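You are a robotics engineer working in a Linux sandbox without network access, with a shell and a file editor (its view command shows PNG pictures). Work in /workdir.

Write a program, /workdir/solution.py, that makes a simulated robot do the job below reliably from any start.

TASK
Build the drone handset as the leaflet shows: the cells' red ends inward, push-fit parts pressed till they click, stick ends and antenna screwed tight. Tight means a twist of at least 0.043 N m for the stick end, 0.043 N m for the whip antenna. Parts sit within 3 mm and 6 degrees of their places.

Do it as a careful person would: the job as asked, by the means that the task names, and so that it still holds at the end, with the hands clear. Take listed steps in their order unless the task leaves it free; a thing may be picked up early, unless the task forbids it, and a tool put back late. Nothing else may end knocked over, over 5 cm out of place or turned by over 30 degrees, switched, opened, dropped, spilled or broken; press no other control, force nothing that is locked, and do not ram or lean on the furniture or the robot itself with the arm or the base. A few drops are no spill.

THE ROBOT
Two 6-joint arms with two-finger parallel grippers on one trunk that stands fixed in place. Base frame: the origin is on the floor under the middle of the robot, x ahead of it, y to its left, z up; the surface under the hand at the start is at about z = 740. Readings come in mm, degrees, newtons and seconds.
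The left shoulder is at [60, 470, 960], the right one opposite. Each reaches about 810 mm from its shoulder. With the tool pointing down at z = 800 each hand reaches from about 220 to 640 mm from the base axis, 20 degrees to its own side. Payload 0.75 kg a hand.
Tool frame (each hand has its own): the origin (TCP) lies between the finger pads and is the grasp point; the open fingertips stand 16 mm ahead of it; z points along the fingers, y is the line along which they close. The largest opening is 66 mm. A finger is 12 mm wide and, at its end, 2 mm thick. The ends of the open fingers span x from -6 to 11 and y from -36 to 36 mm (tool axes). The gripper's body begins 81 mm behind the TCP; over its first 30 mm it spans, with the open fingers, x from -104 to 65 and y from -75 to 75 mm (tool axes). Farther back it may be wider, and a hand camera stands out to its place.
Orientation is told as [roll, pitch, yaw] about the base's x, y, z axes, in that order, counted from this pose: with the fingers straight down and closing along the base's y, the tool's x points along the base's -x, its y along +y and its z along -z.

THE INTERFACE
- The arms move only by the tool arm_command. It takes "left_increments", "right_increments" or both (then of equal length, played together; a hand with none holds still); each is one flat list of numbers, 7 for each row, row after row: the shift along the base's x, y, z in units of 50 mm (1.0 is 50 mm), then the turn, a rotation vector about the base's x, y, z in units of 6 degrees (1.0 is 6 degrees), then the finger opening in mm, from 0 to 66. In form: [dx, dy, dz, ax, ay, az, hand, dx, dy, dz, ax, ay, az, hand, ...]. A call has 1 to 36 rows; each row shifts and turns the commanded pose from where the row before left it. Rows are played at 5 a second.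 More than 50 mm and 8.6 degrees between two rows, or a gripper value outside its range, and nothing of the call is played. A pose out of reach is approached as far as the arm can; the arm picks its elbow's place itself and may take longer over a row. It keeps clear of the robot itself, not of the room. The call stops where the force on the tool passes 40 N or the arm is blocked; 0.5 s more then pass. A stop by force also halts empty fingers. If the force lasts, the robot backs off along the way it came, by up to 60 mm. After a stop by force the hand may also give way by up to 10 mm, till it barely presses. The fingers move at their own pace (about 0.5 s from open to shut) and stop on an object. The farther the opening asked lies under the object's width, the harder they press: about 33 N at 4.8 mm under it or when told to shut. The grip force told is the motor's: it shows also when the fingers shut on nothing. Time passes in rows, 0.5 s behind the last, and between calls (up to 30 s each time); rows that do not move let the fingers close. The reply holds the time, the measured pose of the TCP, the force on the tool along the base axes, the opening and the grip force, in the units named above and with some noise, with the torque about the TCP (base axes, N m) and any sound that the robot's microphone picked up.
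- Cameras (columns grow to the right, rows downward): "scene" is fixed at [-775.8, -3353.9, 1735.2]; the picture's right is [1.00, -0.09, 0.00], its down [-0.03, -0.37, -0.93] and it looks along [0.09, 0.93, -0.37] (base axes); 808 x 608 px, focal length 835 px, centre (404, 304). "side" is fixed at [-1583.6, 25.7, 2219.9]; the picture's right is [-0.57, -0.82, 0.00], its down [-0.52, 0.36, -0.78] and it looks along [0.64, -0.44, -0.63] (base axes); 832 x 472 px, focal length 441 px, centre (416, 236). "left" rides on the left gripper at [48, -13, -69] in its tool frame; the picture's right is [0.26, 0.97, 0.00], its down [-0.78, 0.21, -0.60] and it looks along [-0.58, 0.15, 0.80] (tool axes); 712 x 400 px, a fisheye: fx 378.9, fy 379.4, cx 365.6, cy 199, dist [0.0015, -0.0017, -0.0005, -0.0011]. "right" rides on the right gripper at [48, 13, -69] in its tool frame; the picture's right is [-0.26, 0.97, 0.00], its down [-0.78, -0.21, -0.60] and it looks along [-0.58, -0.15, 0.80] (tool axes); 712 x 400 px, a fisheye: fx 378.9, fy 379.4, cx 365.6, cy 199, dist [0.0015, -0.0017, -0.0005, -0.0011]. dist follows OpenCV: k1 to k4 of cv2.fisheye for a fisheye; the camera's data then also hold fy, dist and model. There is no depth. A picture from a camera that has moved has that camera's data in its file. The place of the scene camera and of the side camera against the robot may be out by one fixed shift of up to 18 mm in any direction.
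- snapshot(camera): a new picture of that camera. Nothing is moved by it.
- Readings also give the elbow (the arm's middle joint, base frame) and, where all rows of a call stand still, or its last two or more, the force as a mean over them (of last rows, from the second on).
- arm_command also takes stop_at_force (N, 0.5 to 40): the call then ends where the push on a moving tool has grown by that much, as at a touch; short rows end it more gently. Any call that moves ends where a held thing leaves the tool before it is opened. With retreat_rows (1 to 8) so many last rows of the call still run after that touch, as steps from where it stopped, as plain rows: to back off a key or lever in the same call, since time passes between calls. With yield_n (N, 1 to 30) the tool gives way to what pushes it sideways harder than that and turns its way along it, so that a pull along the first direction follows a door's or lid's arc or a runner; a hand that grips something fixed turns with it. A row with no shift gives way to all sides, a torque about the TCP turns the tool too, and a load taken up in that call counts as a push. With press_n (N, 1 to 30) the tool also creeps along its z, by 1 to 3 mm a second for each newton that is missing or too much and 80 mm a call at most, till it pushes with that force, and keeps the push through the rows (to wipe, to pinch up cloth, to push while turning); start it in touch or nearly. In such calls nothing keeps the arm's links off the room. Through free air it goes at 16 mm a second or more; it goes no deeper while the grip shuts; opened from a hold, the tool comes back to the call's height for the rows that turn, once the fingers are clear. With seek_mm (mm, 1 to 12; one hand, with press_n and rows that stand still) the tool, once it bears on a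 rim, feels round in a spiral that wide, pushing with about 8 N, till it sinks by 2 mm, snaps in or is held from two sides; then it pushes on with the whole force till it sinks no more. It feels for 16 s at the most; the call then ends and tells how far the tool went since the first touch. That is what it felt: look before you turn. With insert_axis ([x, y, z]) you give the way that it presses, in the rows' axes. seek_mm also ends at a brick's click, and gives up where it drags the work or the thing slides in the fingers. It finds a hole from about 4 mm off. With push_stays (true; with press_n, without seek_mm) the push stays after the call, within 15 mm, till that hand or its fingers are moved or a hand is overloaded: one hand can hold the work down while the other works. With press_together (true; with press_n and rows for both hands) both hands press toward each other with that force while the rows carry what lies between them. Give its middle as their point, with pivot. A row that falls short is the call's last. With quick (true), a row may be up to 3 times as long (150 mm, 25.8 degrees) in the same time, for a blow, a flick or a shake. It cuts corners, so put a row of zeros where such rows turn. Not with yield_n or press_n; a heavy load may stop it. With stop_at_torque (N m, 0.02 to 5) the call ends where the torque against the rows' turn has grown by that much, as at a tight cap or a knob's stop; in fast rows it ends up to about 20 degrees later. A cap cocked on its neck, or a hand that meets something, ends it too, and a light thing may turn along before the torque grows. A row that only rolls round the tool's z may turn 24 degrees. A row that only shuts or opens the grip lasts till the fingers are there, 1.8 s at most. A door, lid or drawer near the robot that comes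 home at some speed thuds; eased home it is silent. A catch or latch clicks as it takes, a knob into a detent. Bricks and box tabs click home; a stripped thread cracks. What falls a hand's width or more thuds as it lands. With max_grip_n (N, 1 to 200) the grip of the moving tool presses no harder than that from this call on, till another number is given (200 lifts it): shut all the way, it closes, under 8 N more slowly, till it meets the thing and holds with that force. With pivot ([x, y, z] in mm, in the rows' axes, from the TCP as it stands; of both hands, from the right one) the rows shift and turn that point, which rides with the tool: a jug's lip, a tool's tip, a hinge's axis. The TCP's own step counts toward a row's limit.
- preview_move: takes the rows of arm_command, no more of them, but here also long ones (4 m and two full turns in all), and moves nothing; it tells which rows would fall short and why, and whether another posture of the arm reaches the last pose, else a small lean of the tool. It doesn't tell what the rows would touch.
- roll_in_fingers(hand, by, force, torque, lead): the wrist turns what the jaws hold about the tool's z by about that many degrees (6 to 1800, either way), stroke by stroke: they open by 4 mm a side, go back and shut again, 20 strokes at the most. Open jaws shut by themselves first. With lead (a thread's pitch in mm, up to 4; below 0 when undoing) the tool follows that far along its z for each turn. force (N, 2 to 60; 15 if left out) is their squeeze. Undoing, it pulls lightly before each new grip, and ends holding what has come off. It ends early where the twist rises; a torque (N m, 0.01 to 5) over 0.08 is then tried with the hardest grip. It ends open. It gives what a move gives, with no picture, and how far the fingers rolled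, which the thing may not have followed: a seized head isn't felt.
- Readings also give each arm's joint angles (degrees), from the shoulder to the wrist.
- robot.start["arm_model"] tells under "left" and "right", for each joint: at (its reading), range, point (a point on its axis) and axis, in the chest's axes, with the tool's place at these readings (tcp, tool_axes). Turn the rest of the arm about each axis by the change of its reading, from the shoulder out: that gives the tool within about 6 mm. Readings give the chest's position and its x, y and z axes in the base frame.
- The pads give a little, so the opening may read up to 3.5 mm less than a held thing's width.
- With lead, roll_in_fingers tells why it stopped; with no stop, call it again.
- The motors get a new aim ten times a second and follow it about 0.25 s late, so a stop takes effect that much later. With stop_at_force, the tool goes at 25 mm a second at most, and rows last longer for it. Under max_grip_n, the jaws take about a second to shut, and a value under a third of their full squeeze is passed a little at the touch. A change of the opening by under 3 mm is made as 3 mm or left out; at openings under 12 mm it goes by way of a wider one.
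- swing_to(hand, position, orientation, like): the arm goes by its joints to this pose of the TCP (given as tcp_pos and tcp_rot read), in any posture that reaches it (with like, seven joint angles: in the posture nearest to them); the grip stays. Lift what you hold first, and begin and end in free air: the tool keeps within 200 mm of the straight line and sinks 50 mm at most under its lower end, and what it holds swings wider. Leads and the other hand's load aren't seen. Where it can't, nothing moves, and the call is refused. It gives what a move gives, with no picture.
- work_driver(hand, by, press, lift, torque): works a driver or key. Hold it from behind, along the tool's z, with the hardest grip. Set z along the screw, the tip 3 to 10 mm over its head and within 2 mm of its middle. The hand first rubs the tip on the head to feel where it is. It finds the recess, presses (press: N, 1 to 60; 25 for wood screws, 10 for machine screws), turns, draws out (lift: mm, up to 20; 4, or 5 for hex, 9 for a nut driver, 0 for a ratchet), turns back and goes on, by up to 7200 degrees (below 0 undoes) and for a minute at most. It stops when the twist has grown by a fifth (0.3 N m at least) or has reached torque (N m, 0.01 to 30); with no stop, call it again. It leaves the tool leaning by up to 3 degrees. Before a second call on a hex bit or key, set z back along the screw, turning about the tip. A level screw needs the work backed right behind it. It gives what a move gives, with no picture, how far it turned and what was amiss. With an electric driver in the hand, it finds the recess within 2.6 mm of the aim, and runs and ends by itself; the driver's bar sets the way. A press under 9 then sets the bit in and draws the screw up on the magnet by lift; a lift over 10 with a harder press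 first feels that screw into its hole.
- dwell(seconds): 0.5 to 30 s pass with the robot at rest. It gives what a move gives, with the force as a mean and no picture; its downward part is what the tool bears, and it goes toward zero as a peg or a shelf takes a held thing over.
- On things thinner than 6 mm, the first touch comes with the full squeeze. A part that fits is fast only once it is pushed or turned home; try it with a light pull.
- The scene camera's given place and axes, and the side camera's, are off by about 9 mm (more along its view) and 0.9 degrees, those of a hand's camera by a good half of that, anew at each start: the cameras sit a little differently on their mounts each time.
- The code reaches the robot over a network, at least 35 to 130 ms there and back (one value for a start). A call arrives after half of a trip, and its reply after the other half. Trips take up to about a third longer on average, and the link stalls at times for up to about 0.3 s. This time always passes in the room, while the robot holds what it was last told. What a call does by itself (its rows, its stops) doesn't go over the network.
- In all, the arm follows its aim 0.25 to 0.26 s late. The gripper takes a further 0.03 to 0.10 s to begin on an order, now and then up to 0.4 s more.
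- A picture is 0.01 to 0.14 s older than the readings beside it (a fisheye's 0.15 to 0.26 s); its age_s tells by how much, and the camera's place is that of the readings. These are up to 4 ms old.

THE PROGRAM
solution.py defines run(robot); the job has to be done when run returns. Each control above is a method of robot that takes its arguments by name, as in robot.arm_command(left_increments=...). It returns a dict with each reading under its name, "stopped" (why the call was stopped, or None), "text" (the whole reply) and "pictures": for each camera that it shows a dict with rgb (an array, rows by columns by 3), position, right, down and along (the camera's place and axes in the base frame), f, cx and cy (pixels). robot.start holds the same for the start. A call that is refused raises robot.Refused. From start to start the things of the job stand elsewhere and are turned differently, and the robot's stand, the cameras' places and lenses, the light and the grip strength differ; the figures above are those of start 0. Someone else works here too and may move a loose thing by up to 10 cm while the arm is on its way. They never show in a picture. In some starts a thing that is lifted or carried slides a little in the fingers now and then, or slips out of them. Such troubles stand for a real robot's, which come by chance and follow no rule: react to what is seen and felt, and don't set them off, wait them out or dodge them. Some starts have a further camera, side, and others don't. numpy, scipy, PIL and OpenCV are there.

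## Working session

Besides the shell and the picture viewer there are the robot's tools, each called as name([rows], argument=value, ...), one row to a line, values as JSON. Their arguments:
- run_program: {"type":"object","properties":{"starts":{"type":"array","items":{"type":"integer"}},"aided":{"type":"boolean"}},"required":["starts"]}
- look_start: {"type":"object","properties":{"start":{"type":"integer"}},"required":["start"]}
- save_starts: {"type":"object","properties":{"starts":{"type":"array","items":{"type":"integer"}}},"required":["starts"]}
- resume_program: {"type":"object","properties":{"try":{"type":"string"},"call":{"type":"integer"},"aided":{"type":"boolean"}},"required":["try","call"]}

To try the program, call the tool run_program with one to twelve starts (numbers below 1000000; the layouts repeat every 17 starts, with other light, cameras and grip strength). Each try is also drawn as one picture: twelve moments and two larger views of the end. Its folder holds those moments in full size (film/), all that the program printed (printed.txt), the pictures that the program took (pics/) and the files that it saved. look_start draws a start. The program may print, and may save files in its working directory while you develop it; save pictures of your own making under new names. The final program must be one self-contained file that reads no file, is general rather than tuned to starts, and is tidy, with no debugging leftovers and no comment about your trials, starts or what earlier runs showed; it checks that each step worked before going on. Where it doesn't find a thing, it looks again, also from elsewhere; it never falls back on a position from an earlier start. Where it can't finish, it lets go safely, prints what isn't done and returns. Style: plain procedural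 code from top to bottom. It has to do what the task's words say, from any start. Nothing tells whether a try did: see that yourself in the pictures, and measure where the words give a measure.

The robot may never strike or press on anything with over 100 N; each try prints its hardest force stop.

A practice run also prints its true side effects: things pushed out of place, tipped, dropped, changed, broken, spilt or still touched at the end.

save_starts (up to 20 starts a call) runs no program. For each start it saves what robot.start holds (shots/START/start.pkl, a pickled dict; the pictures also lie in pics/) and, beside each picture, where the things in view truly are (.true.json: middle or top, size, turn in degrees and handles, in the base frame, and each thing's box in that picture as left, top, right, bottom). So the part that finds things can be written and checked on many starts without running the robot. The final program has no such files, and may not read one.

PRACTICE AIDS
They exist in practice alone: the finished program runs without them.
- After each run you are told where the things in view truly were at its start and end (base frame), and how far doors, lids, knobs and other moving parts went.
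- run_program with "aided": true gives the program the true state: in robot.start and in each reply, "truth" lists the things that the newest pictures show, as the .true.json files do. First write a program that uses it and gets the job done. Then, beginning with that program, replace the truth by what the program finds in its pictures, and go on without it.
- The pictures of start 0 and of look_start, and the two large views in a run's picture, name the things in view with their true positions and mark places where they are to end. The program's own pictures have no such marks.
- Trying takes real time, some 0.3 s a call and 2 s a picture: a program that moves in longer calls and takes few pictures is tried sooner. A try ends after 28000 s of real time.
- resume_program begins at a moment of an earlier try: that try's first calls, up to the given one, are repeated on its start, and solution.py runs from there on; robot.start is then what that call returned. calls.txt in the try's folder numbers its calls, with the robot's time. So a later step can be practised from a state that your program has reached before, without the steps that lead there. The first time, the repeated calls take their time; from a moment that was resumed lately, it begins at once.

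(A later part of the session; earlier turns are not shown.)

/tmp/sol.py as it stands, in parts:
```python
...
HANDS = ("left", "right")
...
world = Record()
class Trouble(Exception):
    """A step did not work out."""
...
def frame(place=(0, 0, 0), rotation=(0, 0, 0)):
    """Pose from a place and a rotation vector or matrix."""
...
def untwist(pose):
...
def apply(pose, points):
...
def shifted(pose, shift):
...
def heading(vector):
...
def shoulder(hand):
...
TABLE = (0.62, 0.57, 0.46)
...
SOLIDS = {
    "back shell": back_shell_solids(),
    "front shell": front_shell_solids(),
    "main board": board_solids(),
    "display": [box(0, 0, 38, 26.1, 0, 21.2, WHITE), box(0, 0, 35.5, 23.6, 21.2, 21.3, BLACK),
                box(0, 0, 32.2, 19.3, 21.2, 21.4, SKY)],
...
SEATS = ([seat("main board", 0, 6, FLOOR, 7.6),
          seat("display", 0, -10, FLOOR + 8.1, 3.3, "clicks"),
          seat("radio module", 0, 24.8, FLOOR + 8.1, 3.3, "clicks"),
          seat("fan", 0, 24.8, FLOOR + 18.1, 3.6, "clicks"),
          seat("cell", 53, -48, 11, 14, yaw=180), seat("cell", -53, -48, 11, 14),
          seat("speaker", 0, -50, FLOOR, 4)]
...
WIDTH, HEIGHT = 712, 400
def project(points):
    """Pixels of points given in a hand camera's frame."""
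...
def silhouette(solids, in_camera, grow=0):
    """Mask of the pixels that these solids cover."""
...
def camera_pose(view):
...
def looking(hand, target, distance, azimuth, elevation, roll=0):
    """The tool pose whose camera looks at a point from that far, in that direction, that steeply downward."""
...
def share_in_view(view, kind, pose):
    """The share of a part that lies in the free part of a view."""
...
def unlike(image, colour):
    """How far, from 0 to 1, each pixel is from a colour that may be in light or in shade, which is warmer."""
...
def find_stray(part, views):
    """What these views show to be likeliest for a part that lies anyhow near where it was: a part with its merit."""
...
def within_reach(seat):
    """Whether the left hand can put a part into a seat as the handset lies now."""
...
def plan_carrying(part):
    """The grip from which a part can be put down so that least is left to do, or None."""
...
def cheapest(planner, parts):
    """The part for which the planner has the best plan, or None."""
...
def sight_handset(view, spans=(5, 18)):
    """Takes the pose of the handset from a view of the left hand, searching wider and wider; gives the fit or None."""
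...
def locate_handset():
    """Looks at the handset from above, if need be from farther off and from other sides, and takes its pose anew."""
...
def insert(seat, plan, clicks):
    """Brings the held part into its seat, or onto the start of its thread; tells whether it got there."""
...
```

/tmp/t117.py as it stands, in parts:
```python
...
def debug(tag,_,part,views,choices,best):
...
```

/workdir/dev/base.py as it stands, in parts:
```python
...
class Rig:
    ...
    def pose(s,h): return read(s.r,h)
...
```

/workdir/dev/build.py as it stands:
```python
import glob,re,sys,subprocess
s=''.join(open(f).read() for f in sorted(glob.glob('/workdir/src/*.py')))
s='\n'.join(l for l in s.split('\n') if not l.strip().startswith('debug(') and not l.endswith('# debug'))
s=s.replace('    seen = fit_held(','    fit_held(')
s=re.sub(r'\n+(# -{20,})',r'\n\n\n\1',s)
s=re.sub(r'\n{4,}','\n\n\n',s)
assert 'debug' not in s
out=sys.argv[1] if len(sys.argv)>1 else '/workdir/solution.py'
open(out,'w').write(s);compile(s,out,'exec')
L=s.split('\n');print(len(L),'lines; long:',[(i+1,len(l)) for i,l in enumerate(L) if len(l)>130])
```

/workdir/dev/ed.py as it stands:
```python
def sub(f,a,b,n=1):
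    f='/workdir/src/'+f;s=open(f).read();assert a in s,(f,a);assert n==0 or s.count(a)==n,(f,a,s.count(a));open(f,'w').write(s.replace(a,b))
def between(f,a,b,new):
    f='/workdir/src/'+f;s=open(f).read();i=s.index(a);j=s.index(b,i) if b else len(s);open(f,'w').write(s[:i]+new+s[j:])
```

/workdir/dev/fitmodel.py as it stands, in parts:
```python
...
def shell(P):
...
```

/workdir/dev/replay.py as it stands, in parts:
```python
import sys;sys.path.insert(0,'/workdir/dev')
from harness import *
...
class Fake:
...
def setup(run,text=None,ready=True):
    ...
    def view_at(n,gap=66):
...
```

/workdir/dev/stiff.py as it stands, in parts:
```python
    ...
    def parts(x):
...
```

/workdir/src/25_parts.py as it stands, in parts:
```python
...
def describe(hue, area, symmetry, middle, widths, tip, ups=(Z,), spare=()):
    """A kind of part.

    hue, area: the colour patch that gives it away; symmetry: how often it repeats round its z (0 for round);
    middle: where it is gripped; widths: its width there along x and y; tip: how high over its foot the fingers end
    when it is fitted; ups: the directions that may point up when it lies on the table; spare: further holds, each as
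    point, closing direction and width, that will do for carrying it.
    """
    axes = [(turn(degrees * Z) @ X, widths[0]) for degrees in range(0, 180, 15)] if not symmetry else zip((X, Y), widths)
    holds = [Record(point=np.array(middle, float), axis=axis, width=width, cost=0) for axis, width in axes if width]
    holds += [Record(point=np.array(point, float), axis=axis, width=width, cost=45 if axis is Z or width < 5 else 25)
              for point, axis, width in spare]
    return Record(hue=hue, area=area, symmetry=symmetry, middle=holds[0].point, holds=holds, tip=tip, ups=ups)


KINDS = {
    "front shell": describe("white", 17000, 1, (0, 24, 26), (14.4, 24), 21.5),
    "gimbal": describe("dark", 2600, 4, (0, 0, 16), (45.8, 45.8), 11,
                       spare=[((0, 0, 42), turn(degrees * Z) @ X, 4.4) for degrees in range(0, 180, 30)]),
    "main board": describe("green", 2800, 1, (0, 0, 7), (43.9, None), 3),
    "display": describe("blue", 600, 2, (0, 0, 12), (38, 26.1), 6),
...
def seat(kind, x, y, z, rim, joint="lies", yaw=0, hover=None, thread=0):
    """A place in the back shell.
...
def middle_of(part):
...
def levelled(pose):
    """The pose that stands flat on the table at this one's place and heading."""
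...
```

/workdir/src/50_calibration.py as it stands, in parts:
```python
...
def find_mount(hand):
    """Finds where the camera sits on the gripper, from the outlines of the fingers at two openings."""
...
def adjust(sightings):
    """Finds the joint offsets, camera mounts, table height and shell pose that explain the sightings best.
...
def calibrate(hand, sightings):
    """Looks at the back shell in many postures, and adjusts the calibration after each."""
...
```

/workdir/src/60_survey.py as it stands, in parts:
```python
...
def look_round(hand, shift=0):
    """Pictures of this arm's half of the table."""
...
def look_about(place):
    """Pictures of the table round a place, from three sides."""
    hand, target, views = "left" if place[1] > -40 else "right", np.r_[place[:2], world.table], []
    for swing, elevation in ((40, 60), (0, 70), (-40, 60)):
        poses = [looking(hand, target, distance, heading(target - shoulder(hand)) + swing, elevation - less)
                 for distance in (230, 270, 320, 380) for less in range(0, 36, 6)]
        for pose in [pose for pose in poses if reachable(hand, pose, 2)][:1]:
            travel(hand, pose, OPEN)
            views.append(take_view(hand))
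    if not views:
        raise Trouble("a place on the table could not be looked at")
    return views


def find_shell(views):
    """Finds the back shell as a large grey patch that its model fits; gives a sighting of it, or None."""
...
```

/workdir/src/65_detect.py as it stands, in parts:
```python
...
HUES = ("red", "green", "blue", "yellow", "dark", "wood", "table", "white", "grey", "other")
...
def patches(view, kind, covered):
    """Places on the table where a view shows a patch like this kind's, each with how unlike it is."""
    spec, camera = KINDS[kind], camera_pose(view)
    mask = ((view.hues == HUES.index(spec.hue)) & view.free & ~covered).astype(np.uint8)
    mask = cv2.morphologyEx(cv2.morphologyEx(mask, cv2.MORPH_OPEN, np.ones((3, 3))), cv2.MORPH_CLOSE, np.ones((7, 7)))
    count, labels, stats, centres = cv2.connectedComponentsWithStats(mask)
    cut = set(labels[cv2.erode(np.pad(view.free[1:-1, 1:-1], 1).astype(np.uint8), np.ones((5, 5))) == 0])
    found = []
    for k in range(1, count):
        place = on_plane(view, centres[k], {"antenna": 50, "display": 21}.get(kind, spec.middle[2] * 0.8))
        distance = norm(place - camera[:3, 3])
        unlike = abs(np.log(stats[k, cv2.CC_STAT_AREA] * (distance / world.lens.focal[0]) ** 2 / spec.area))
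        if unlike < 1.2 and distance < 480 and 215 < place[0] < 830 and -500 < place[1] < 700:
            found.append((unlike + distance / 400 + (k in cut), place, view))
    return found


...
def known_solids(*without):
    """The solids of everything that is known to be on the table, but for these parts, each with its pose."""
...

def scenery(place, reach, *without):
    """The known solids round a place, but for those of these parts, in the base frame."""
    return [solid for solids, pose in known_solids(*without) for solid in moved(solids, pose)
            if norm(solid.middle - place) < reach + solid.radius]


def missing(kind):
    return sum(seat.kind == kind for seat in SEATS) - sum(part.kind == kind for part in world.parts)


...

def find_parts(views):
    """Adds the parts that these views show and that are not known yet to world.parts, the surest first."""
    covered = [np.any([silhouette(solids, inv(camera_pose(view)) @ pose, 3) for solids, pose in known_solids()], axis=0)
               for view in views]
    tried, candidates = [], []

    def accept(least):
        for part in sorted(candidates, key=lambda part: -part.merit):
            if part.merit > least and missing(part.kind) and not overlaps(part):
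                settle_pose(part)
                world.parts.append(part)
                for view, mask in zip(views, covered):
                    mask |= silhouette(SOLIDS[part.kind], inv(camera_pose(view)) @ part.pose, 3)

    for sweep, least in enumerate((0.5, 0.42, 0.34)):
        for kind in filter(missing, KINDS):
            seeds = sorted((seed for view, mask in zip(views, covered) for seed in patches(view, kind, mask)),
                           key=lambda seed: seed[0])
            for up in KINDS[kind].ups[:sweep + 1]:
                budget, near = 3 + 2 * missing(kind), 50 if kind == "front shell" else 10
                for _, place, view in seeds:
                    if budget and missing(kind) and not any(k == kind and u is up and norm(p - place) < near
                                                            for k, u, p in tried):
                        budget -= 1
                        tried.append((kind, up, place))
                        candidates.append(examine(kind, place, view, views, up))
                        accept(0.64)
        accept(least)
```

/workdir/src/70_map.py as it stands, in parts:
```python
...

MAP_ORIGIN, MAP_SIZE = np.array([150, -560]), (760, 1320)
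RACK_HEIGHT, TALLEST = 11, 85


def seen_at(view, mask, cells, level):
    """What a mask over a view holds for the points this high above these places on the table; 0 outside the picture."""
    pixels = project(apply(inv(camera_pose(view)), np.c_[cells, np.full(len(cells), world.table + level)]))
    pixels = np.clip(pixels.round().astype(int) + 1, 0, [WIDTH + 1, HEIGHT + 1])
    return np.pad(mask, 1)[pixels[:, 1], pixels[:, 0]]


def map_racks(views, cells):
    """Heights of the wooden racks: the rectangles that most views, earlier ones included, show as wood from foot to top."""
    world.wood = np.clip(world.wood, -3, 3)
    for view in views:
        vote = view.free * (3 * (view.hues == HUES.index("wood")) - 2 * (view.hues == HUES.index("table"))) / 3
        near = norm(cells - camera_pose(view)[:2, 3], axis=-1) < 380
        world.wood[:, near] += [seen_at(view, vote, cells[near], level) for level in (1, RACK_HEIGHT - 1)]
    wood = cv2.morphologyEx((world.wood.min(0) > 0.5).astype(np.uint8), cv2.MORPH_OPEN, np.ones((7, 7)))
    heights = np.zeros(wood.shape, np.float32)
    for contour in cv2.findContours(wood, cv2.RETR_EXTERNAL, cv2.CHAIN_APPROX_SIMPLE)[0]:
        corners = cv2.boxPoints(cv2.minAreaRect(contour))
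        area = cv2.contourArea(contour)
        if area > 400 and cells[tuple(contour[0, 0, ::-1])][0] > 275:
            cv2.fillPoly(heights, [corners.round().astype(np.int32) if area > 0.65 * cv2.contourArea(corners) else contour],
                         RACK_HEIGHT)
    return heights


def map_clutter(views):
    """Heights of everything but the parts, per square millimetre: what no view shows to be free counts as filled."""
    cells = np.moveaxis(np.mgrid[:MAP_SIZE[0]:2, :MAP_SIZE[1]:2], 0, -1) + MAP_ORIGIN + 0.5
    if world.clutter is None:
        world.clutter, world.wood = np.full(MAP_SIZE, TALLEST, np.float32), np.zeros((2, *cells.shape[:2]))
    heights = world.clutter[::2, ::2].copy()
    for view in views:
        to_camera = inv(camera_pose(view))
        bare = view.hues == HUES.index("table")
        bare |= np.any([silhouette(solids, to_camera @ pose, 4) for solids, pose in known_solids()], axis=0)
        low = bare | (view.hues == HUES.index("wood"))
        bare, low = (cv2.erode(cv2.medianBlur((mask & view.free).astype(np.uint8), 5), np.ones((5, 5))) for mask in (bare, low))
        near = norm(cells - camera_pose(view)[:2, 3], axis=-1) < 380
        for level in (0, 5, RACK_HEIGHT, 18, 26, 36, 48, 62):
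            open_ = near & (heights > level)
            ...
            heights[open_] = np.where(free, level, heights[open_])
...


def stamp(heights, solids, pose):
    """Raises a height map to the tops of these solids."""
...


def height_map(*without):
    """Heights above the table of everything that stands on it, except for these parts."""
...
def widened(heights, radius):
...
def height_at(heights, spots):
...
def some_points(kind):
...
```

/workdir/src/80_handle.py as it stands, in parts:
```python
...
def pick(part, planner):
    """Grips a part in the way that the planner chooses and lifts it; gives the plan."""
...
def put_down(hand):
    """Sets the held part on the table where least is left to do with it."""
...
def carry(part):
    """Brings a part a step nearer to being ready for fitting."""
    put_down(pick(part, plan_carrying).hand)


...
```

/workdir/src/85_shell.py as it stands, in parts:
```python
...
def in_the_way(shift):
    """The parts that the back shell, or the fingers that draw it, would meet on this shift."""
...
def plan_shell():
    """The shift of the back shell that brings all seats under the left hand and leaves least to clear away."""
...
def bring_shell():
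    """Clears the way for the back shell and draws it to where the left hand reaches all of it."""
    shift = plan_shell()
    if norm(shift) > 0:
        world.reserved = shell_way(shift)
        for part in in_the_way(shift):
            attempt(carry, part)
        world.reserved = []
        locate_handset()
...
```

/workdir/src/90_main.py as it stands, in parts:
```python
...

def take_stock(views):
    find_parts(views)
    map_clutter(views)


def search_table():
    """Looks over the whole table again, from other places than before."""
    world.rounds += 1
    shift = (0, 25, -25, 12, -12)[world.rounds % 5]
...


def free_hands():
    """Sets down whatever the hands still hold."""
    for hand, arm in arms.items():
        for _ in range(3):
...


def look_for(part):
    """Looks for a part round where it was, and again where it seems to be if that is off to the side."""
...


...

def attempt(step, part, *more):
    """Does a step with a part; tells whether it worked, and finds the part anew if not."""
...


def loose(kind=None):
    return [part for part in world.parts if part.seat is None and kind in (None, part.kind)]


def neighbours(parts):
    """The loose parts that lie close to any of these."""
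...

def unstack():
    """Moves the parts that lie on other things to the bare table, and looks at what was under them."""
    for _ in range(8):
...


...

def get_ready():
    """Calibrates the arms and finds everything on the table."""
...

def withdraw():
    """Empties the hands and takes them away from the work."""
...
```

View /tmp/m.jpg

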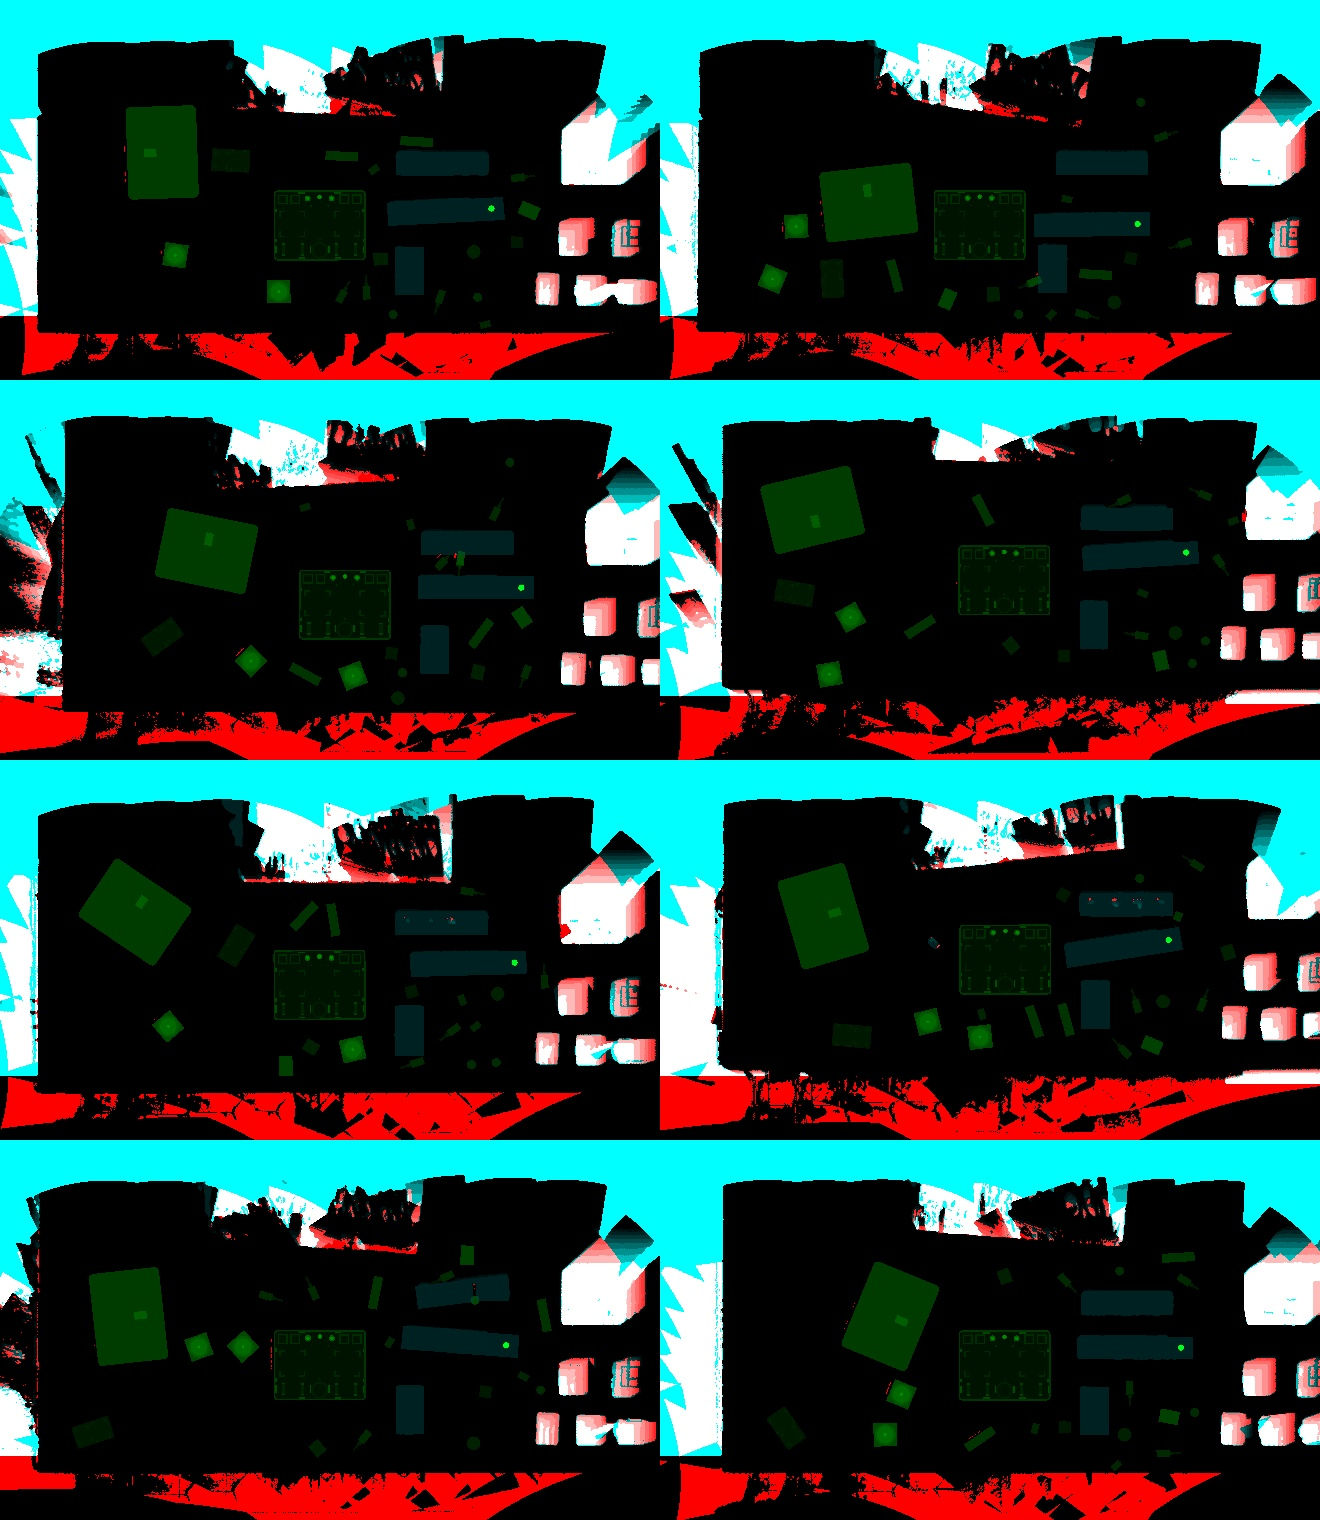

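```bash
cd /workdir && cat > /tmp/odd2.py <<'E'
import sys;sys.path.insert(0,'/workdir/dev')
from replay import *
rng=np.random.default_rng(0);A={};B={}
for run in sys.argv[1:]:
    m=setup(run);w=m.world;H=m.HUES
    ns=[n for n,h in m.fake.files if 12<n<78]
    views=[m.view_at(n) for n in ns];hm=m.widened(m.height_map(),12)
    for v in views:
        im=cv2.GaussianBlur(v.image,(0,0),.8)
        v.a=v.hues==H.index('table');v.b=m.unlike(im,m.TABLE)<.3;v.c=v.a&(im.max(2)>.8*max(m.TABLE));v.d=m.unlike(im,m.TABLE)<.15
    def sh(kind,pose):
        vs=[v for v in views if m.share_in_view(v,kind,pose)>.7 and np.linalg.norm(m.camera_pose(v)[:3,3]-pose[:3,3])<380]
        if len(vs)<2: return None
        ms=[m.silhouette(m.SOLIDS[kind],m.inv(m.camera_pose(v))@pose)&v.free for v in vs[:3]]
        return [np.mean([getattr(v,k)[x].mean() for v,x in zip(vs,ms)]) for k in 'abcd']
    for p in w.parts:
        s=sh(p.kind,p.pose)
        if s: A.setdefault(p.kind,[]).append(s)
        for _ in range(30):
            q=m.shifted(p.pose,np.r_[rng.uniform(-100,100,2),0])
            if q[0,3]>280 and m.height_at(hm,m.apply(q,m.some_points(p.kind))).max()<1:
                s=sh(p.kind,q)
                if s: B.setdefault(p.kind,[]).append(s)
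                break
print(m.TABLE)
for k in A: print(k.ljust(13),len(A[k]),'there max',np.max(A[k],0),'gone min',np.min(B.get(k,[[0]*4]),0),np.percentile(B.get(k,[[0]*4]),20,axis=0))
E
python3 /tmp/odd2.py 046_start107 046_start108 046_start109 046_start110 046_start111 046_start112 046_start114 046_start116 046_start117 046_start118
```

```text
(0.62, 0.57, 0.46)
front shell   8 there max [0.19 0.05 0.03 0.01] gone min [0 0 0 0] [0. 0. 0. 0.]
gimbal        19 there max [0.11 0.03 0.01 0.01] gone min [0.99 0.98 0.94 0.96] [1.   1.   0.99 0.98]
main board    10 there max [0.09 0.02 0.03 0.  ] gone min [1.   1.   1.   0.82] [1.   1.   1.   0.99]
display       10 there max [0.48 0.14 0.1  0.03] gone min [0.99 0.78 0.37 0.44] [1.   0.95 0.81 0.86]
radio module  10 there max [0.71 0.22 0.1  0.09] gone min [1.   0.94 0.93 0.92] [1. 1. 1. 1.]
fan           10 there max [0.19 0.07 0.04 0.04] gone min [1.   0.96 0.93 0.63] [1.   1.   0.97 1.  ]
cell          20 there max [0.11 0.03 0.02 0.01] gone min [0.87 0.64 0.36 0.26] [1.   0.97 0.74 0.77]
speaker       10 there max [0.52 0.09 0.03 0.03] gone min [1.   1.   0.95 0.98] [1. 1. 1. 1.]
switch        40 there max [0.39 0.11 0.09 0.07] gone min [0.91 0.34 0.2  0.13] [1.   1.   0.89 0.89]
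knob          19 there max [0.1  0.04 0.02 0.02] gone min [1.   0.99 0.67 0.73] [1.   1.   0.97 0.99]
stick end     19 there max [0.07 0.07 0.04 0.02] gone min [1.   0.73 0.35 0.41] [1.   1.   0.72 0.92]
antenna       10 there max [0.12 0.05 0.03 0.03] gone min [0.5  0.47 0.35 0.39] [0.82 0.77 0.5  0.64]
```

```bash
cd /workdir && cat > /tmp/e.py <<'E'
import sys;sys.path.insert(0,'/workdir/dev')
from ed import *
# masks of what is known
sub('65_detect.py','''def scenery(place''','''def known_pixels(view, grow):
    """Mask of the pixels that the known things cover in a view."""
    to_camera = inv(camera_pose(view))
    return np.any([silhouette(solids, to_camera @ pose, grow) for solids, pose in known_solids()], axis=0)


def scenery(place''')
sub('65_detect.py','''def missing(kind):''','''def loose(kind=None):
    return [part for part in world.parts if part.seat is None and kind in (None, part.kind)]


def missing(kind):''')
sub('90_main.py','''def loose(kind=None):
    return [part for part in world.parts if part.seat is None and kind in (None, part.kind)]


''','')
between('65_detect.py','def find_parts(views):','    tried, candidates','''def forget(part):
    world.parts = [other for other in world.parts if other is not part]


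def forget_gone(views):
    """Forgets the loose parts in whose places these views show mostly the bare table."""
    bare = [unlike(view.image, TABLE) < 0.3 for view in views]
    for part in loose():
        shares = [mask[silhouette(SOLIDS[part.kind], inv(camera_pose(view)) @ part.pose) & view.free].mean()
                  for view, mask in zip(views, bare)
                  if share_in_view(view, part.kind, part.pose) > 0.7 and norm((camera_pose(view) - part.pose)[:3, 3]) < 400]
        if len(shares) > 1 and np.mean(shares) > 0.6:
            print("A %s is no longer where it was." % part.kind)
            forget(part)


def find_parts(views, kinds):
    """Adds the parts of these kinds that the views show and that are not known yet to world.parts, the surest first."""
    covered = [known_pixels(view, 3) for view in views]
''')
sub('65_detect.py','for kind in filter(missing, KINDS):','for kind in filter(missing, kinds):')
sub('65_detect.py','''        unlike = abs(np.log(stats[k, cv2.CC_STAT_AREA] * (distance / world.lens.focal[0]) ** 2 / spec.area))
        if unlike < 1.2 and''','''        off = abs(np.log(stats[k, cv2.CC_STAT_AREA] * (distance / world.lens.focal[0]) ** 2 / spec.area))
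        if off < 1.2 and''')
sub('65_detect.py','found.append((unlike + distance','found.append((off + distance')
# strange patches
sub('70_map.py','''def map_clutter(views):''','''def strange_patches(views, cells):
    """The small patches of the table, as masks over its cells, where nearly all views show something unknown."""
    seen, strange = np.zeros((2, *cells.shape[:2]))
    for view in views:
        open_, near = view.free & ~known_pixels(view, 4), norm(cells - camera_pose(view)[:2, 3], axis=-1) < 380
        plain = np.isin(view.hues, (HUES.index("table"), HUES.index("wood")))
        seen[near] += seen_at(view, open_, cells[near], 3)
        strange[near] += seen_at(view, open_ & ~plain, cells[near], 3)
    inside = (np.abs(cells - [505, 150]) < [225, 510]).all(-1)
    mask = cv2.morphologyEx(((strange > 1) & (strange > 0.7 * seen)).astype(np.uint8), cv2.MORPH_OPEN, np.ones((3, 3)))
    count, labels = cv2.connectedComponents(mask)
    return [patch for patch in (labels == k for k in range(1, count)) if patch.sum() < 1200 and inside[patch].mean() > 0.7]


def map_clutter(views):''')
sub('70_map.py','''    heights = world.clutter[::2, ::2].copy()
    for view in views:
        to_camera = inv(camera_pose(view))
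        bare = view.hues == HUES.index("table")
        bare |= np.any([silhouette(solids, to_camera @ pose, 4) for solids, pose in known_solids()], axis=0)
''','''    heights, world.strange = world.clutter[::2, ::2].copy(), []
    for patch in strange_patches(views, cells):
        world.strange.append(Record(place=np.r_[cells[patch].mean(0), world.table], area=4 * patch.sum()))
        heights[patch] = TALLEST
    for view in views:
        bare = (view.hues == HUES.index("table")) | known_pixels(view, 4)
''')
# looking from other sides each time
sub('60_survey.py','''    """Pictures of the table round a place, from three sides."""
    hand, target, views = "left" if place[1] > -40 else "right", np.r_[place[:2], world.table], []
    for swing, elevation in ((40, 60), (0, 70), (-40, 60)):
        poses = [looking(hand, target, distance, heading(target - shoulder(hand)) + swing, elevation - less)
''','''    """Pictures of the table round a place, from three sides; these change after each failure."""
    hand, target, views = "left" if place[1] > -40 else "right", np.r_[place[:2], world.table], []
    facing = heading(target - shoulder(hand)) + (0, 0, 16, -16)[(len(world.failures) + world.rounds) % 4]
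    for swing, elevation in ((40, 60), (0, 70), (-40, 60)):
        poses = [looking(hand, target, distance, facing + swing, elevation - less)
''')
between('90_main.py','def take_stock','def free_hands','''def take_stock(views):
    """Brings what is known of the table in line with these views."""
    forget_gone(views)
    find_parts(views, KINDS)
    map_clutter(views)


''')
between('90_main.py','def look_for','def attempt','''def look_for(part, least=0.55):
    """Looks for a part round where it was, and again where it seems to be if that is off to the side."""
    for _ in range(2):
        views = look_about(middle_of(part))
        if views[0].hand == "left" and part.kind != "front shell" and norm((part.pose - world.shell)[:2, 3]) < 150:
            sight_handset(views[0], (5, 18))
            world.shell = levelled(world.shell)
        forget_gone(views)
        find_parts(views, [kind for kind in KINDS if kind != part.kind])
        before, part = part, find_stray(part, views)
        if norm((middle_of(part) - middle_of(before))[:2]) < 45:
            break
    if part.merit > least and part.edges > 0.2:
        world.parts.append(part)
    take_stock(views)


def search_table(kind):
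    """Looks over the whole table from new places, then closely wherever a missing part of this kind might be."""
    world.rounds += 1
    shift = (0, 25, -25, 12, -12)[world.rounds % 5]
    take_stock(look_round("right", shift) + look_round("left", shift))
    likely = sorted(world.strange, key=lambda patch: abs(np.log(patch.area / KINDS[kind].area)))
    for place in [patch.place for patch in likely[:3]] + [world.shell[:3, 3]]:
        if missing(kind):
            look_for(Record(kind=kind, pose=frame(place + 10 * Z), places=[]), 0.55 if kind == "antenna" else 0.7)


def recover(part):
    """Forgets where a part was taken to be and looks for it: near there, then in the handset, then all over the table."""
    free_hands()
    forget(part)
    wanted = missing(part.kind)
    if wanted:
        look_for(part)
    if missing(part.kind) >= wanted > 0:
        part.pose = shifted(world.shell, 20 * Z)
        look_for(part)
    if missing(part.kind) >= wanted > 0:
        search_table(part.kind)


''')
sub('90_main.py','''    unstack()
    if not within_reach(seat):''','''    free_hands()
    unstack()
    if not within_reach(seat):''')
sub('90_main.py','''    else:
        search_table()
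''','''    else:
        search_table(seat.kind)
''')
between('90_main.py','def get_ready','def withdraw','''def calibrate_arms(views):
    """Calibrates both arms against the back shell that these views show, and checks that it stayed put meanwhile."""
    sightings = [find_shell(views)]
    if not sightings[0]:
        raise Trouble("the back shell was not found")
    adjust(sightings)
    for hand in HANDS:
        calibrate(hand, sightings)
    before = world.shell
    locate_handset()
    debug("stayed", None, untwist(inv(before) @ world.shell))
    if norm((world.shell - before)[:3, 3]) > 6:
        raise Trouble("the back shell did not stay in its place")


def get_ready():
    """Calibrates the arms and finds everything on the table."""
    for shift in (0, 25, -25):
        try:
            for hand in HANDS:
                find_mount(hand)
            views = look_round("right", shift) + look_round("left", shift)
            calibrate_arms(views)
            debug("views", None, views)
            return take_stock(views)
        except Trouble as trouble:
            print("Looking round again:", trouble)
    raise Trouble("the arms could not be calibrated")


''')
sub('80_handle.py','''    """Brings a part a step nearer to being ready for fitting."""
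    put_down(pick(part, plan_carrying).hand)
''','''    """Brings a part a step nearer to being ready for fitting, after a look at the place that it is to go to."""
    plan = plan_carrying(part)
    if plan:
        take_stock(look_about(plan.place[:3, 3]))
    if any(part is other for other in world.parts):
        put_down(pick(part, plan_carrying).hand)
''')
sub('85_shell.py','''    shift = plan_shell()
    if norm(shift) > 0:
''','''    take_stock(look_about(world.shell[:3, 3] + 0.7 * plan_shell()))
    shift = plan_shell()
    if norm(shift) > 0:
''')
sub('25_parts.py','cost=45 if axis is Z or width < 5 else 25','cost=45 if axis is Z or width < 7 else 25')
E
python3 /tmp/e.py && python3 dev/build.py /tmp/s.py && python3 dev/lint.py /tmp/s.py; grep -n "find_mount" -A22 src/50_calibration.py | head -30
```

```text
2430 lines; long: []
unused globals ['run']
unused in accept {'mask'}
24:def find_mount(hand):
25-    """Finds where the camera sits on the gripper, from the outlines of the fingers at two openings."""
26-    arm = arms[hand]
27-    nominal, nothing, sightings = inv(arm.mount), np.zeros((HEIGHT, WIDTH), bool), []
28-    prior = spread(0.5, 6)
29-    for gap in (OPEN, 24):
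30-        move(hand, gap=gap, pause=4)
31-        view = take_view(hand)
32-        model = make_model(finger_solids(view.gap), 1.5, 0)
33-        starts = [inv(arm.mount)] if sightings else [shifted(nominal, depth * Z) for depth in range(-12, 13, 3)]
34-        found = search(view, model, starts, 2 if sightings else 12, prior, 3, 5, (10, 6, 4, 2.5), np.eye(3)[:2],
35-                       hidden=nothing)
36-        if found.score < 0.5:
37-            raise Trouble("the fingers were not recognised in the picture")
38-        sightings.append((found.in_camera, found.information))
39-        arm.mount = inv(fuse(nominal, prior, sightings, spread(0.05, 0.05)))
40-    arm.finger_mount = arm.mount
41-    arm.opening = OPEN
42-
43-
44-def adjust(sightings):
45-    """Finds the joint offsets, camera mounts, table height and shell pose that explain the sightings best.
46-
```

```bash
cd /workdir && cat > /tmp/e.py <<'E'
import sys;sys.path.insert(0,'/workdir/dev')
from ed import *
sub('65_detect.py','bare = [unlike(view.image, TABLE) < 0.3 for view in views]','bare = [unlike(cv2.GaussianBlur(view.image, (0, 0), 0.8), TABLE) < 0.3 for view in views]')
between('70_map.py','MAP_ORIGIN, MAP_SIZE','def stamp','''MAP_ORIGIN, MAP_SIZE = np.array([150, -560]), (760, 1320)
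CELLS = np.moveaxis(np.mgrid[:MAP_SIZE[0]:2, :MAP_SIZE[1]:2], 0, -1) + MAP_ORIGIN + 0.5
RACK_HEIGHT, TALLEST = 11, 85


def cells_near(view):
    return norm(CELLS - camera_pose(view)[:2, 3], axis=-1) < 380


def seen_at(view, mask, which, level):
    """What a mask over a view holds for the points this high above these cells of the table; 0 outside the picture."""
    pixels = project(apply(inv(camera_pose(view)), np.c_[CELLS[which], np.full(which.sum(), world.table + level)]))
    pixels = np.clip(pixels.round().astype(int) + 1, 0, [WIDTH + 1, HEIGHT + 1])
    return np.pad(mask, 1)[pixels[:, 1], pixels[:, 0]]


def map_racks(views):
    """Heights of the wooden racks: the rectangles that most views, earlier ones included, show as wood from foot to top."""
    world.wood = np.clip(world.wood, -3, 3)
    for view in views:
        vote = view.free * (3 * (view.hues == HUES.index("wood")) - 2 * (view.hues == HUES.index("table"))) / 3
        near = cells_near(view)
        world.wood[:, near] += [seen_at(view, vote, near, level) for level in (1, RACK_HEIGHT - 1)]
    wood = cv2.morphologyEx((world.wood.min(0) > 0.5).astype(np.uint8), cv2.MORPH_OPEN, np.ones((7, 7)))
    heights = np.zeros(wood.shape, np.float32)
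    for contour in cv2.findContours(wood, cv2.RETR_EXTERNAL, cv2.CHAIN_APPROX_SIMPLE)[0]:
        corners = cv2.boxPoints(cv2.minAreaRect(contour))
        area = cv2.contourArea(contour)
        if area > 400 and CELLS[tuple(contour[0, 0, ::-1])][0] > 275:
            cv2.fillPoly(heights, [corners.round().astype(np.int32) if area > 0.65 * cv2.contourArea(corners) else contour],
                         RACK_HEIGHT)
    return heights


def strange_patches(views):
    """The small patches of the table, as masks over its cells, where nearly all views show something unknown."""
    seen, strange = np.zeros((2, *CELLS.shape[:2]))
    for view in views:
        open_, near = view.free & ~known_pixels(view, 4), cells_near(view)
        plain = np.isin(view.hues, (HUES.index("table"), HUES.index("wood")))
        seen[near] += seen_at(view, open_, near, 3)
        strange[near] += seen_at(view, open_ & ~plain, near, 3)
    mask = cv2.morphologyEx(((strange > 1) & (strange > 0.7 * seen)).astype(np.uint8), cv2.MORPH_OPEN, np.ones((3, 3)))
    count, labels = cv2.connectedComponents(mask)
    in_reach = (np.abs(CELLS - [505, 150]) < [225, 510]).all(-1)
    return [patch for patch in (labels == k for k in range(1, count)) if patch.sum() < 1200 and in_reach[patch].mean() > 0.7]


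def map_clutter(views):
    """Heights of everything but the parts, per square millimetre: what no view shows to be free counts as filled."""
    if world.clutter is None:
        world.clutter, world.wood = np.full(MAP_SIZE, TALLEST, np.float32), np.zeros((2, *CELLS.shape[:2]))
    heights = world.clutter[::2, ::2].copy()
    for patch in strange_patches(views):
        debug("strange", None, CELLS[patch].mean(0), 4 * int(patch.sum()), float(np.median(heights[patch])))
        heights[patch] = TALLEST
    for view in views:
        bare, near = (view.hues == HUES.index("table")) | known_pixels(view, 4), cells_near(view)
        low = bare | (view.hues == HUES.index("wood"))
        bare, low = (cv2.erode(cv2.medianBlur((mask & view.free).astype(np.uint8), 5), np.ones((5, 5))) for mask in (bare, low))
        for level in (0, 5, RACK_HEIGHT, 18, 26, 36, 48, 62):
            open_ = near & (heights > level)
            heights[open_] = np.where(seen_at(view, bare if level < RACK_HEIGHT else low, open_, level), level, heights[open_])
    heights[CELLS[..., 0] < np.where(CELLS[..., 1] > -370, 278, 262)] = 0
    heights = np.maximum(cv2.medianBlur(heights, 3), map_racks(views))
    world.clutter = np.kron(heights, np.ones((2, 2), np.float32))


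''')
between('90_main.py','def search_table','def attempt','''def search_table(kind):
    """Looks over the whole table from new places, then closely wherever a missing part of this kind might be."""
    world.rounds += 1
    shift = (0, 25, -25, 12, -12)[world.rounds % 5]
    views = look_round("right", shift) + look_round("left", shift)
    take_stock(views)
    likely = sorted(strange_patches(views), key=lambda patch: abs(np.log(4 * patch.sum() / KINDS[kind].area)))
    for place in [CELLS[patch].mean(0) for patch in likely[:3]] + [world.shell[:2, 3]]:
        if missing(kind):
            look_for(Record(kind=kind, pose=frame((*place, world.table + 10)), places=[]), 0.55 if kind == "antenna" else 0.7)


def recover(part):
    """Forgets where a part was taken to be and looks for it: near there, then in the handset, then all over the table."""
    free_hands()
    forget(part)
    wanted = max(1, missing(part.kind))
    for pose in (part.pose, shifted(world.shell, 20 * Z)):
        if missing(part.kind) >= wanted:
            look_for(Record(kind=part.kind, pose=pose, places=part.places))
    if missing(part.kind) >= wanted:
        search_table(part.kind)


''')
sub('90_main.py','''    for shift in (0, 25, -25):
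        try:
            for hand in HANDS:
                find_mount(hand)
''','''    for hand in HANDS:
        find_mount(hand)
    for shift in (0, 25, -25):
        try:
''')
sub('85_shell.py','''        for part in in_the_way(shift):
            attempt(carry, part)
''','''        for _ in range(10):
            part = cheapest(plan_carrying, in_the_way(shift))
            if not part:
                break
            attempt(carry, part)
''')
E
python3 /tmp/e.py && python3 dev/build.py /tmp/s.py && python3 dev/lint.py /tmp/s.py
cat > /tmp/t2.py <<'E'
import sys;sys.path.insert(0,'/workdir/dev')
from replay import *
m=setup('046_start117');w=m.world
w.shell=m.frame((440,249,w.table),-90*m.Z)
for p in w.parts:
    if p.kind=='main board': p.seat=m.SEATS[0].pose
    if p.kind=='stick end' and not p.flat: p.pose=m.shifted(p.pose,np.array([10,230,0]))
part=[p for p in w.parts if p.kind=='display'][0];m.forget(part)
views=[m.view_at(n) for n in (207,210,212)]
c=m.camera_pose(views[1]);target=c[:3,3]+c[:3,2]*(w.table-c[2,3])/c[2,2];print(target)
part.pose=m.frame(np.r_[target[:2],w.table+24],0*m.Z)
print([(m.CELLS[p].mean(0),4*p.sum()) for p in m.strange_patches(views)])
la=m.look_about;m.look_about=lambda place:views
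m.debug=lambda tag,_,*a:print(tag,*a) if tag=='strange' else None
t=time.time();m.look_for(part);print(time.time()-t,[(p.kind,m.middle_of(p),p.merit,p.pose[2,:3]) for p in w.parts[-3:]],[k for k in m.KINDS if m.missing(k)])
t=time.time();m.take_stock(views);print(time.time()-t)
m.take_view=lambda h:1
for f in (0,2,3):
  w.rounds=f
  for x in range(700,260,-60):
    row=[]
    for y in range(640,-380,-60):
        try: row.append(len(la(np.array([x,y,0.]))))
        except m.Trouble: row.append(0)
    print(x,*row)
E
python3 /tmp/t2.py
```

```text
2433 lines; long: []
unused globals ['run']
unused in accept {'mask'}
[372.03  48.55 740.11]
[(array([350.15,  42.13]), np.int64(2740)), (array([390.18,  46.4 ]), np.int64(400)), (array([382.5,  59.5]), np.int64(72))]
A gimbal is no longer where it was.
strange [364.93  65.8 ] 92 0.0
21.248064756393433 [('stick end', array([559.6 , 243.84, 748.06]), np.float64(0.42281400024256527), array([ 0.93, -0.  , -0.36])), ('gimbal', array([343.59,  40.63, 756.11]), np.float64(0.6424509475377688), array([ 0., -0.,  1.])), ('display', array([385.86,  58.42, 753.16]), np.float64(0.9718502484561855), array([-0.,  1., -0.]))] []
strange [364.93  65.8 ] 92 0.0
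0.5495038032531738
700 2 2 3 3 3 3 3 3 3 3 3 1 3 3 3 3 3
640 2 2 3 3 3 3 3 3 3 3 3 3 3 3 3 3 3
580 2 2 3 3 3 3 3 3 3 3 3 3 3 3 3 3 3
520 2 2 3 3 3 3 3 3 3 3 3 3 3 3 3 3 3
460 2 3 3 3 3 3 3 3 3 3 3 3 3 3 3 3 3
400 2 3 3 3 3 3 3 3 3 3 3 3 3 3 3 3 3
340 2 3 3 3 3 3 3 3 3 3 3 3 3 3 3 3 3
280 2 3 3 3 3 3 3 3 3 3 3 3 3 3 3 3 3
700 2 3 3 3 3 3 3 3 2 2 2 2 2 2 3 3 3
640 2 3 3 3 3 3 3 3 3 3 2 2 2 3 3 3 3
580 2 3 3 3 3 3 3 3 3 3 3 2 3 3 3 3 3
520 2 3 3 3 3 3 3 3 3 3 3 3 3 3 3 3 3
460 2 3 3 3 3 3 3 3 3 3 3 3 3 3 3 3 3
400 2 3 3 3 3 3 3 3 3 3 3 3 3 3 3 3 3
340 3 3 3 3 3 3 3 3 3 3 3 3 3 3 3 3 3
280 3 3 3 3 3 3 3 3 3 3 3 3 3 3 3 3 3
700 1 2 2 3 3 3 3 3 2 2 2 2 2 2 3 3 3
640 1 2 3 3 3 3 3 3 3 3 2 2 3 3 3 3 3
580 1 2 3 3 3 3 3 3 3 3 3 2 3 3 3 3 3
520 1 2 3 3 3 3 3 3 3 3 3 3 3 3 3 3 3
460 1 2 3 3 3 3 3 3 3 3 3 3 3 3 3 3 3
400 2 2 3 3 3 3 3 3 3 3 3 3 3 3 3 3 3
340 2 2 3 3 3 3 3 3 3 3 3 3 3 3 3 3 3
280 2 2 3 3 3 3 3 3 3 3 3 3 3 3 3 3 3
```

```bash
cd /workdir && cat > /tmp/e.py <<'E'
import sys;sys.path.insert(0,'/workdir/dev')
from ed import *
sub('70_map.py','view.free & ~known_pixels(view, 4), cells_near(view)','view.free & ~known_pixels(view, 8), cells_near(view)')
E
python3 /tmp/e.py; python3 /tmp/t2.py | head -6
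cat > /tmp/t3.py <<'E'
import sys;sys.path.insert(0,'/workdir/dev')
from replay import *
for run in sys.argv[1:]:
    m=setup(run);w=m.world
    views=[m.view_at(n) for n,h in m.fake.files if 12<n<78]
    print(run,[(*m.CELLS[p].mean(0).round().astype(int).tolist(),4*int(p.sum())) for p in m.strange_patches(views)])
    miss=[]
    for p in list(w.parts):
        keep=w.parts;m.forget(p);c=m.middle_of(p)[:2]
        vs=sorted(views,key=lambda v:np.linalg.norm(m.camera_pose(v)[:2,3]-c))[:12]
        s=[4*int(q.sum()) for q in m.strange_patches(vs) if np.linalg.norm(m.CELLS[q].mean(0)-c)<25]
        miss.append((p.kind[:3],max(s,default=0)));w.parts=keep
    print('   ',miss)
E
python3 /tmp/t3.py 046_start107 046_start109 046_start112 046_start116
```

```text
[372.03  48.55 740.11]
[(array([350.15,  42.13]), np.int64(2740)), (array([390.18,  46.4 ]), np.int64(400)), (array([382.5,  59.5]), np.int64(72))]
A gimbal is no longer where it was.
21.41543698310852 [('stick end', array([559.6 , 243.84, 748.06]), np.float64(0.42281400024256527), array([ 0.93, -0.  , -0.36])), ('gimbal', array([343.59,  40.63, 756.11]), np.float64(0.6424509475377688), array([ 0., -0.,  1.])), ('display', array([385.86,  58.42, 753.16]), np.float64(0.9718502484561855), array([-0.,  1., -0.]))] []
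0.5721509456634521
700 2 2 3 3 3 3 3 3 3 3 3 1 3 3 3 3 3
046_start107 [(332, -335, 2912), (680, -114, 156), (688, 1, 712), (696, 44, 72), (699, 268, 712), (719, 256, 108)]
    [('fro', 0), ('gim', 2404), ('gim', 2348), ('mai', 3368), ('dis', 488), ('rad', 296), ('fan', 580), ('cel', 1356), ('cel', 1412), ('spe', 288), ('swi', 228), ('swi', 276), ('swi', 324), ('swi', 260), ('kno', 296), ('kno', 0), ('sti', 0), ('sti', 324), ('ant', 0)]
046_start109 [(304, 648, 84), (430, 640, 48), (446, 636, 36), (461, 639, 116), (474, 638, 60), (494, 634, 48), (510, 634, 48), (524, 634, 60), (562, 634, 36), (622, 637, 460), (648, 652, 120), (700, 200, 36), (703, 284, 96), (718, -90, 48), (724, 285, 156)]
    [('fro', 0), ('gim', 2264), ('gim', 2120), ('mai', 3272), ('dis', 256), ('fan', 520), ('cel', 1080), ('cel', 1100), ('spe', 0), ('swi', 180), ('swi', 312), ('kno', 256), ('kno', 0), ('sti', 72), ('sti', 288), ('ant', 0), ('swi', 384), ('rad', 364), ('swi', 292)]
046_start112 [(282, -34, 72), (372, 636, 60), (382, 636, 36), (426, 636, 84), (556, 636, 36), (628, -198, 60), (630, 636, 60)]
    [('fro', 0), ('gim', 2252), ('gim', 2424), ('mai', 3272), ('dis', 764), ('rad', 0), ('cel', 972), ('cel', 820), ('spe', 260), ('swi', 280), ('swi', 312), ('swi', 272), ('swi', 404), ('kno', 376), ('ant', 0), ('fan', 620), ('kno', 352), ('sti', 0)]
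046_start116 [(380, 640, 80), (392, 640, 48), (519, 640, 108), (574, 640, 48), (589, 641, 144), (604, 640, 80), (640, 640, 508), (717, -46, 432), (710, -28, 48)]
    [('fro', 0), ('gim', 2308), ('gim', 2384), ('mai', 3152), ('dis', 560), ('fan', 516), ('cel', 1240), ('cel', 1452), ('spe', 260), ('swi', 192), ('swi', 248), ('swi', 180), ('swi', 124), ('kno', 276), ('kno', 360), ('sti', 0), ('sti', 144), ('ant', 0), ('rad', 0)]
```

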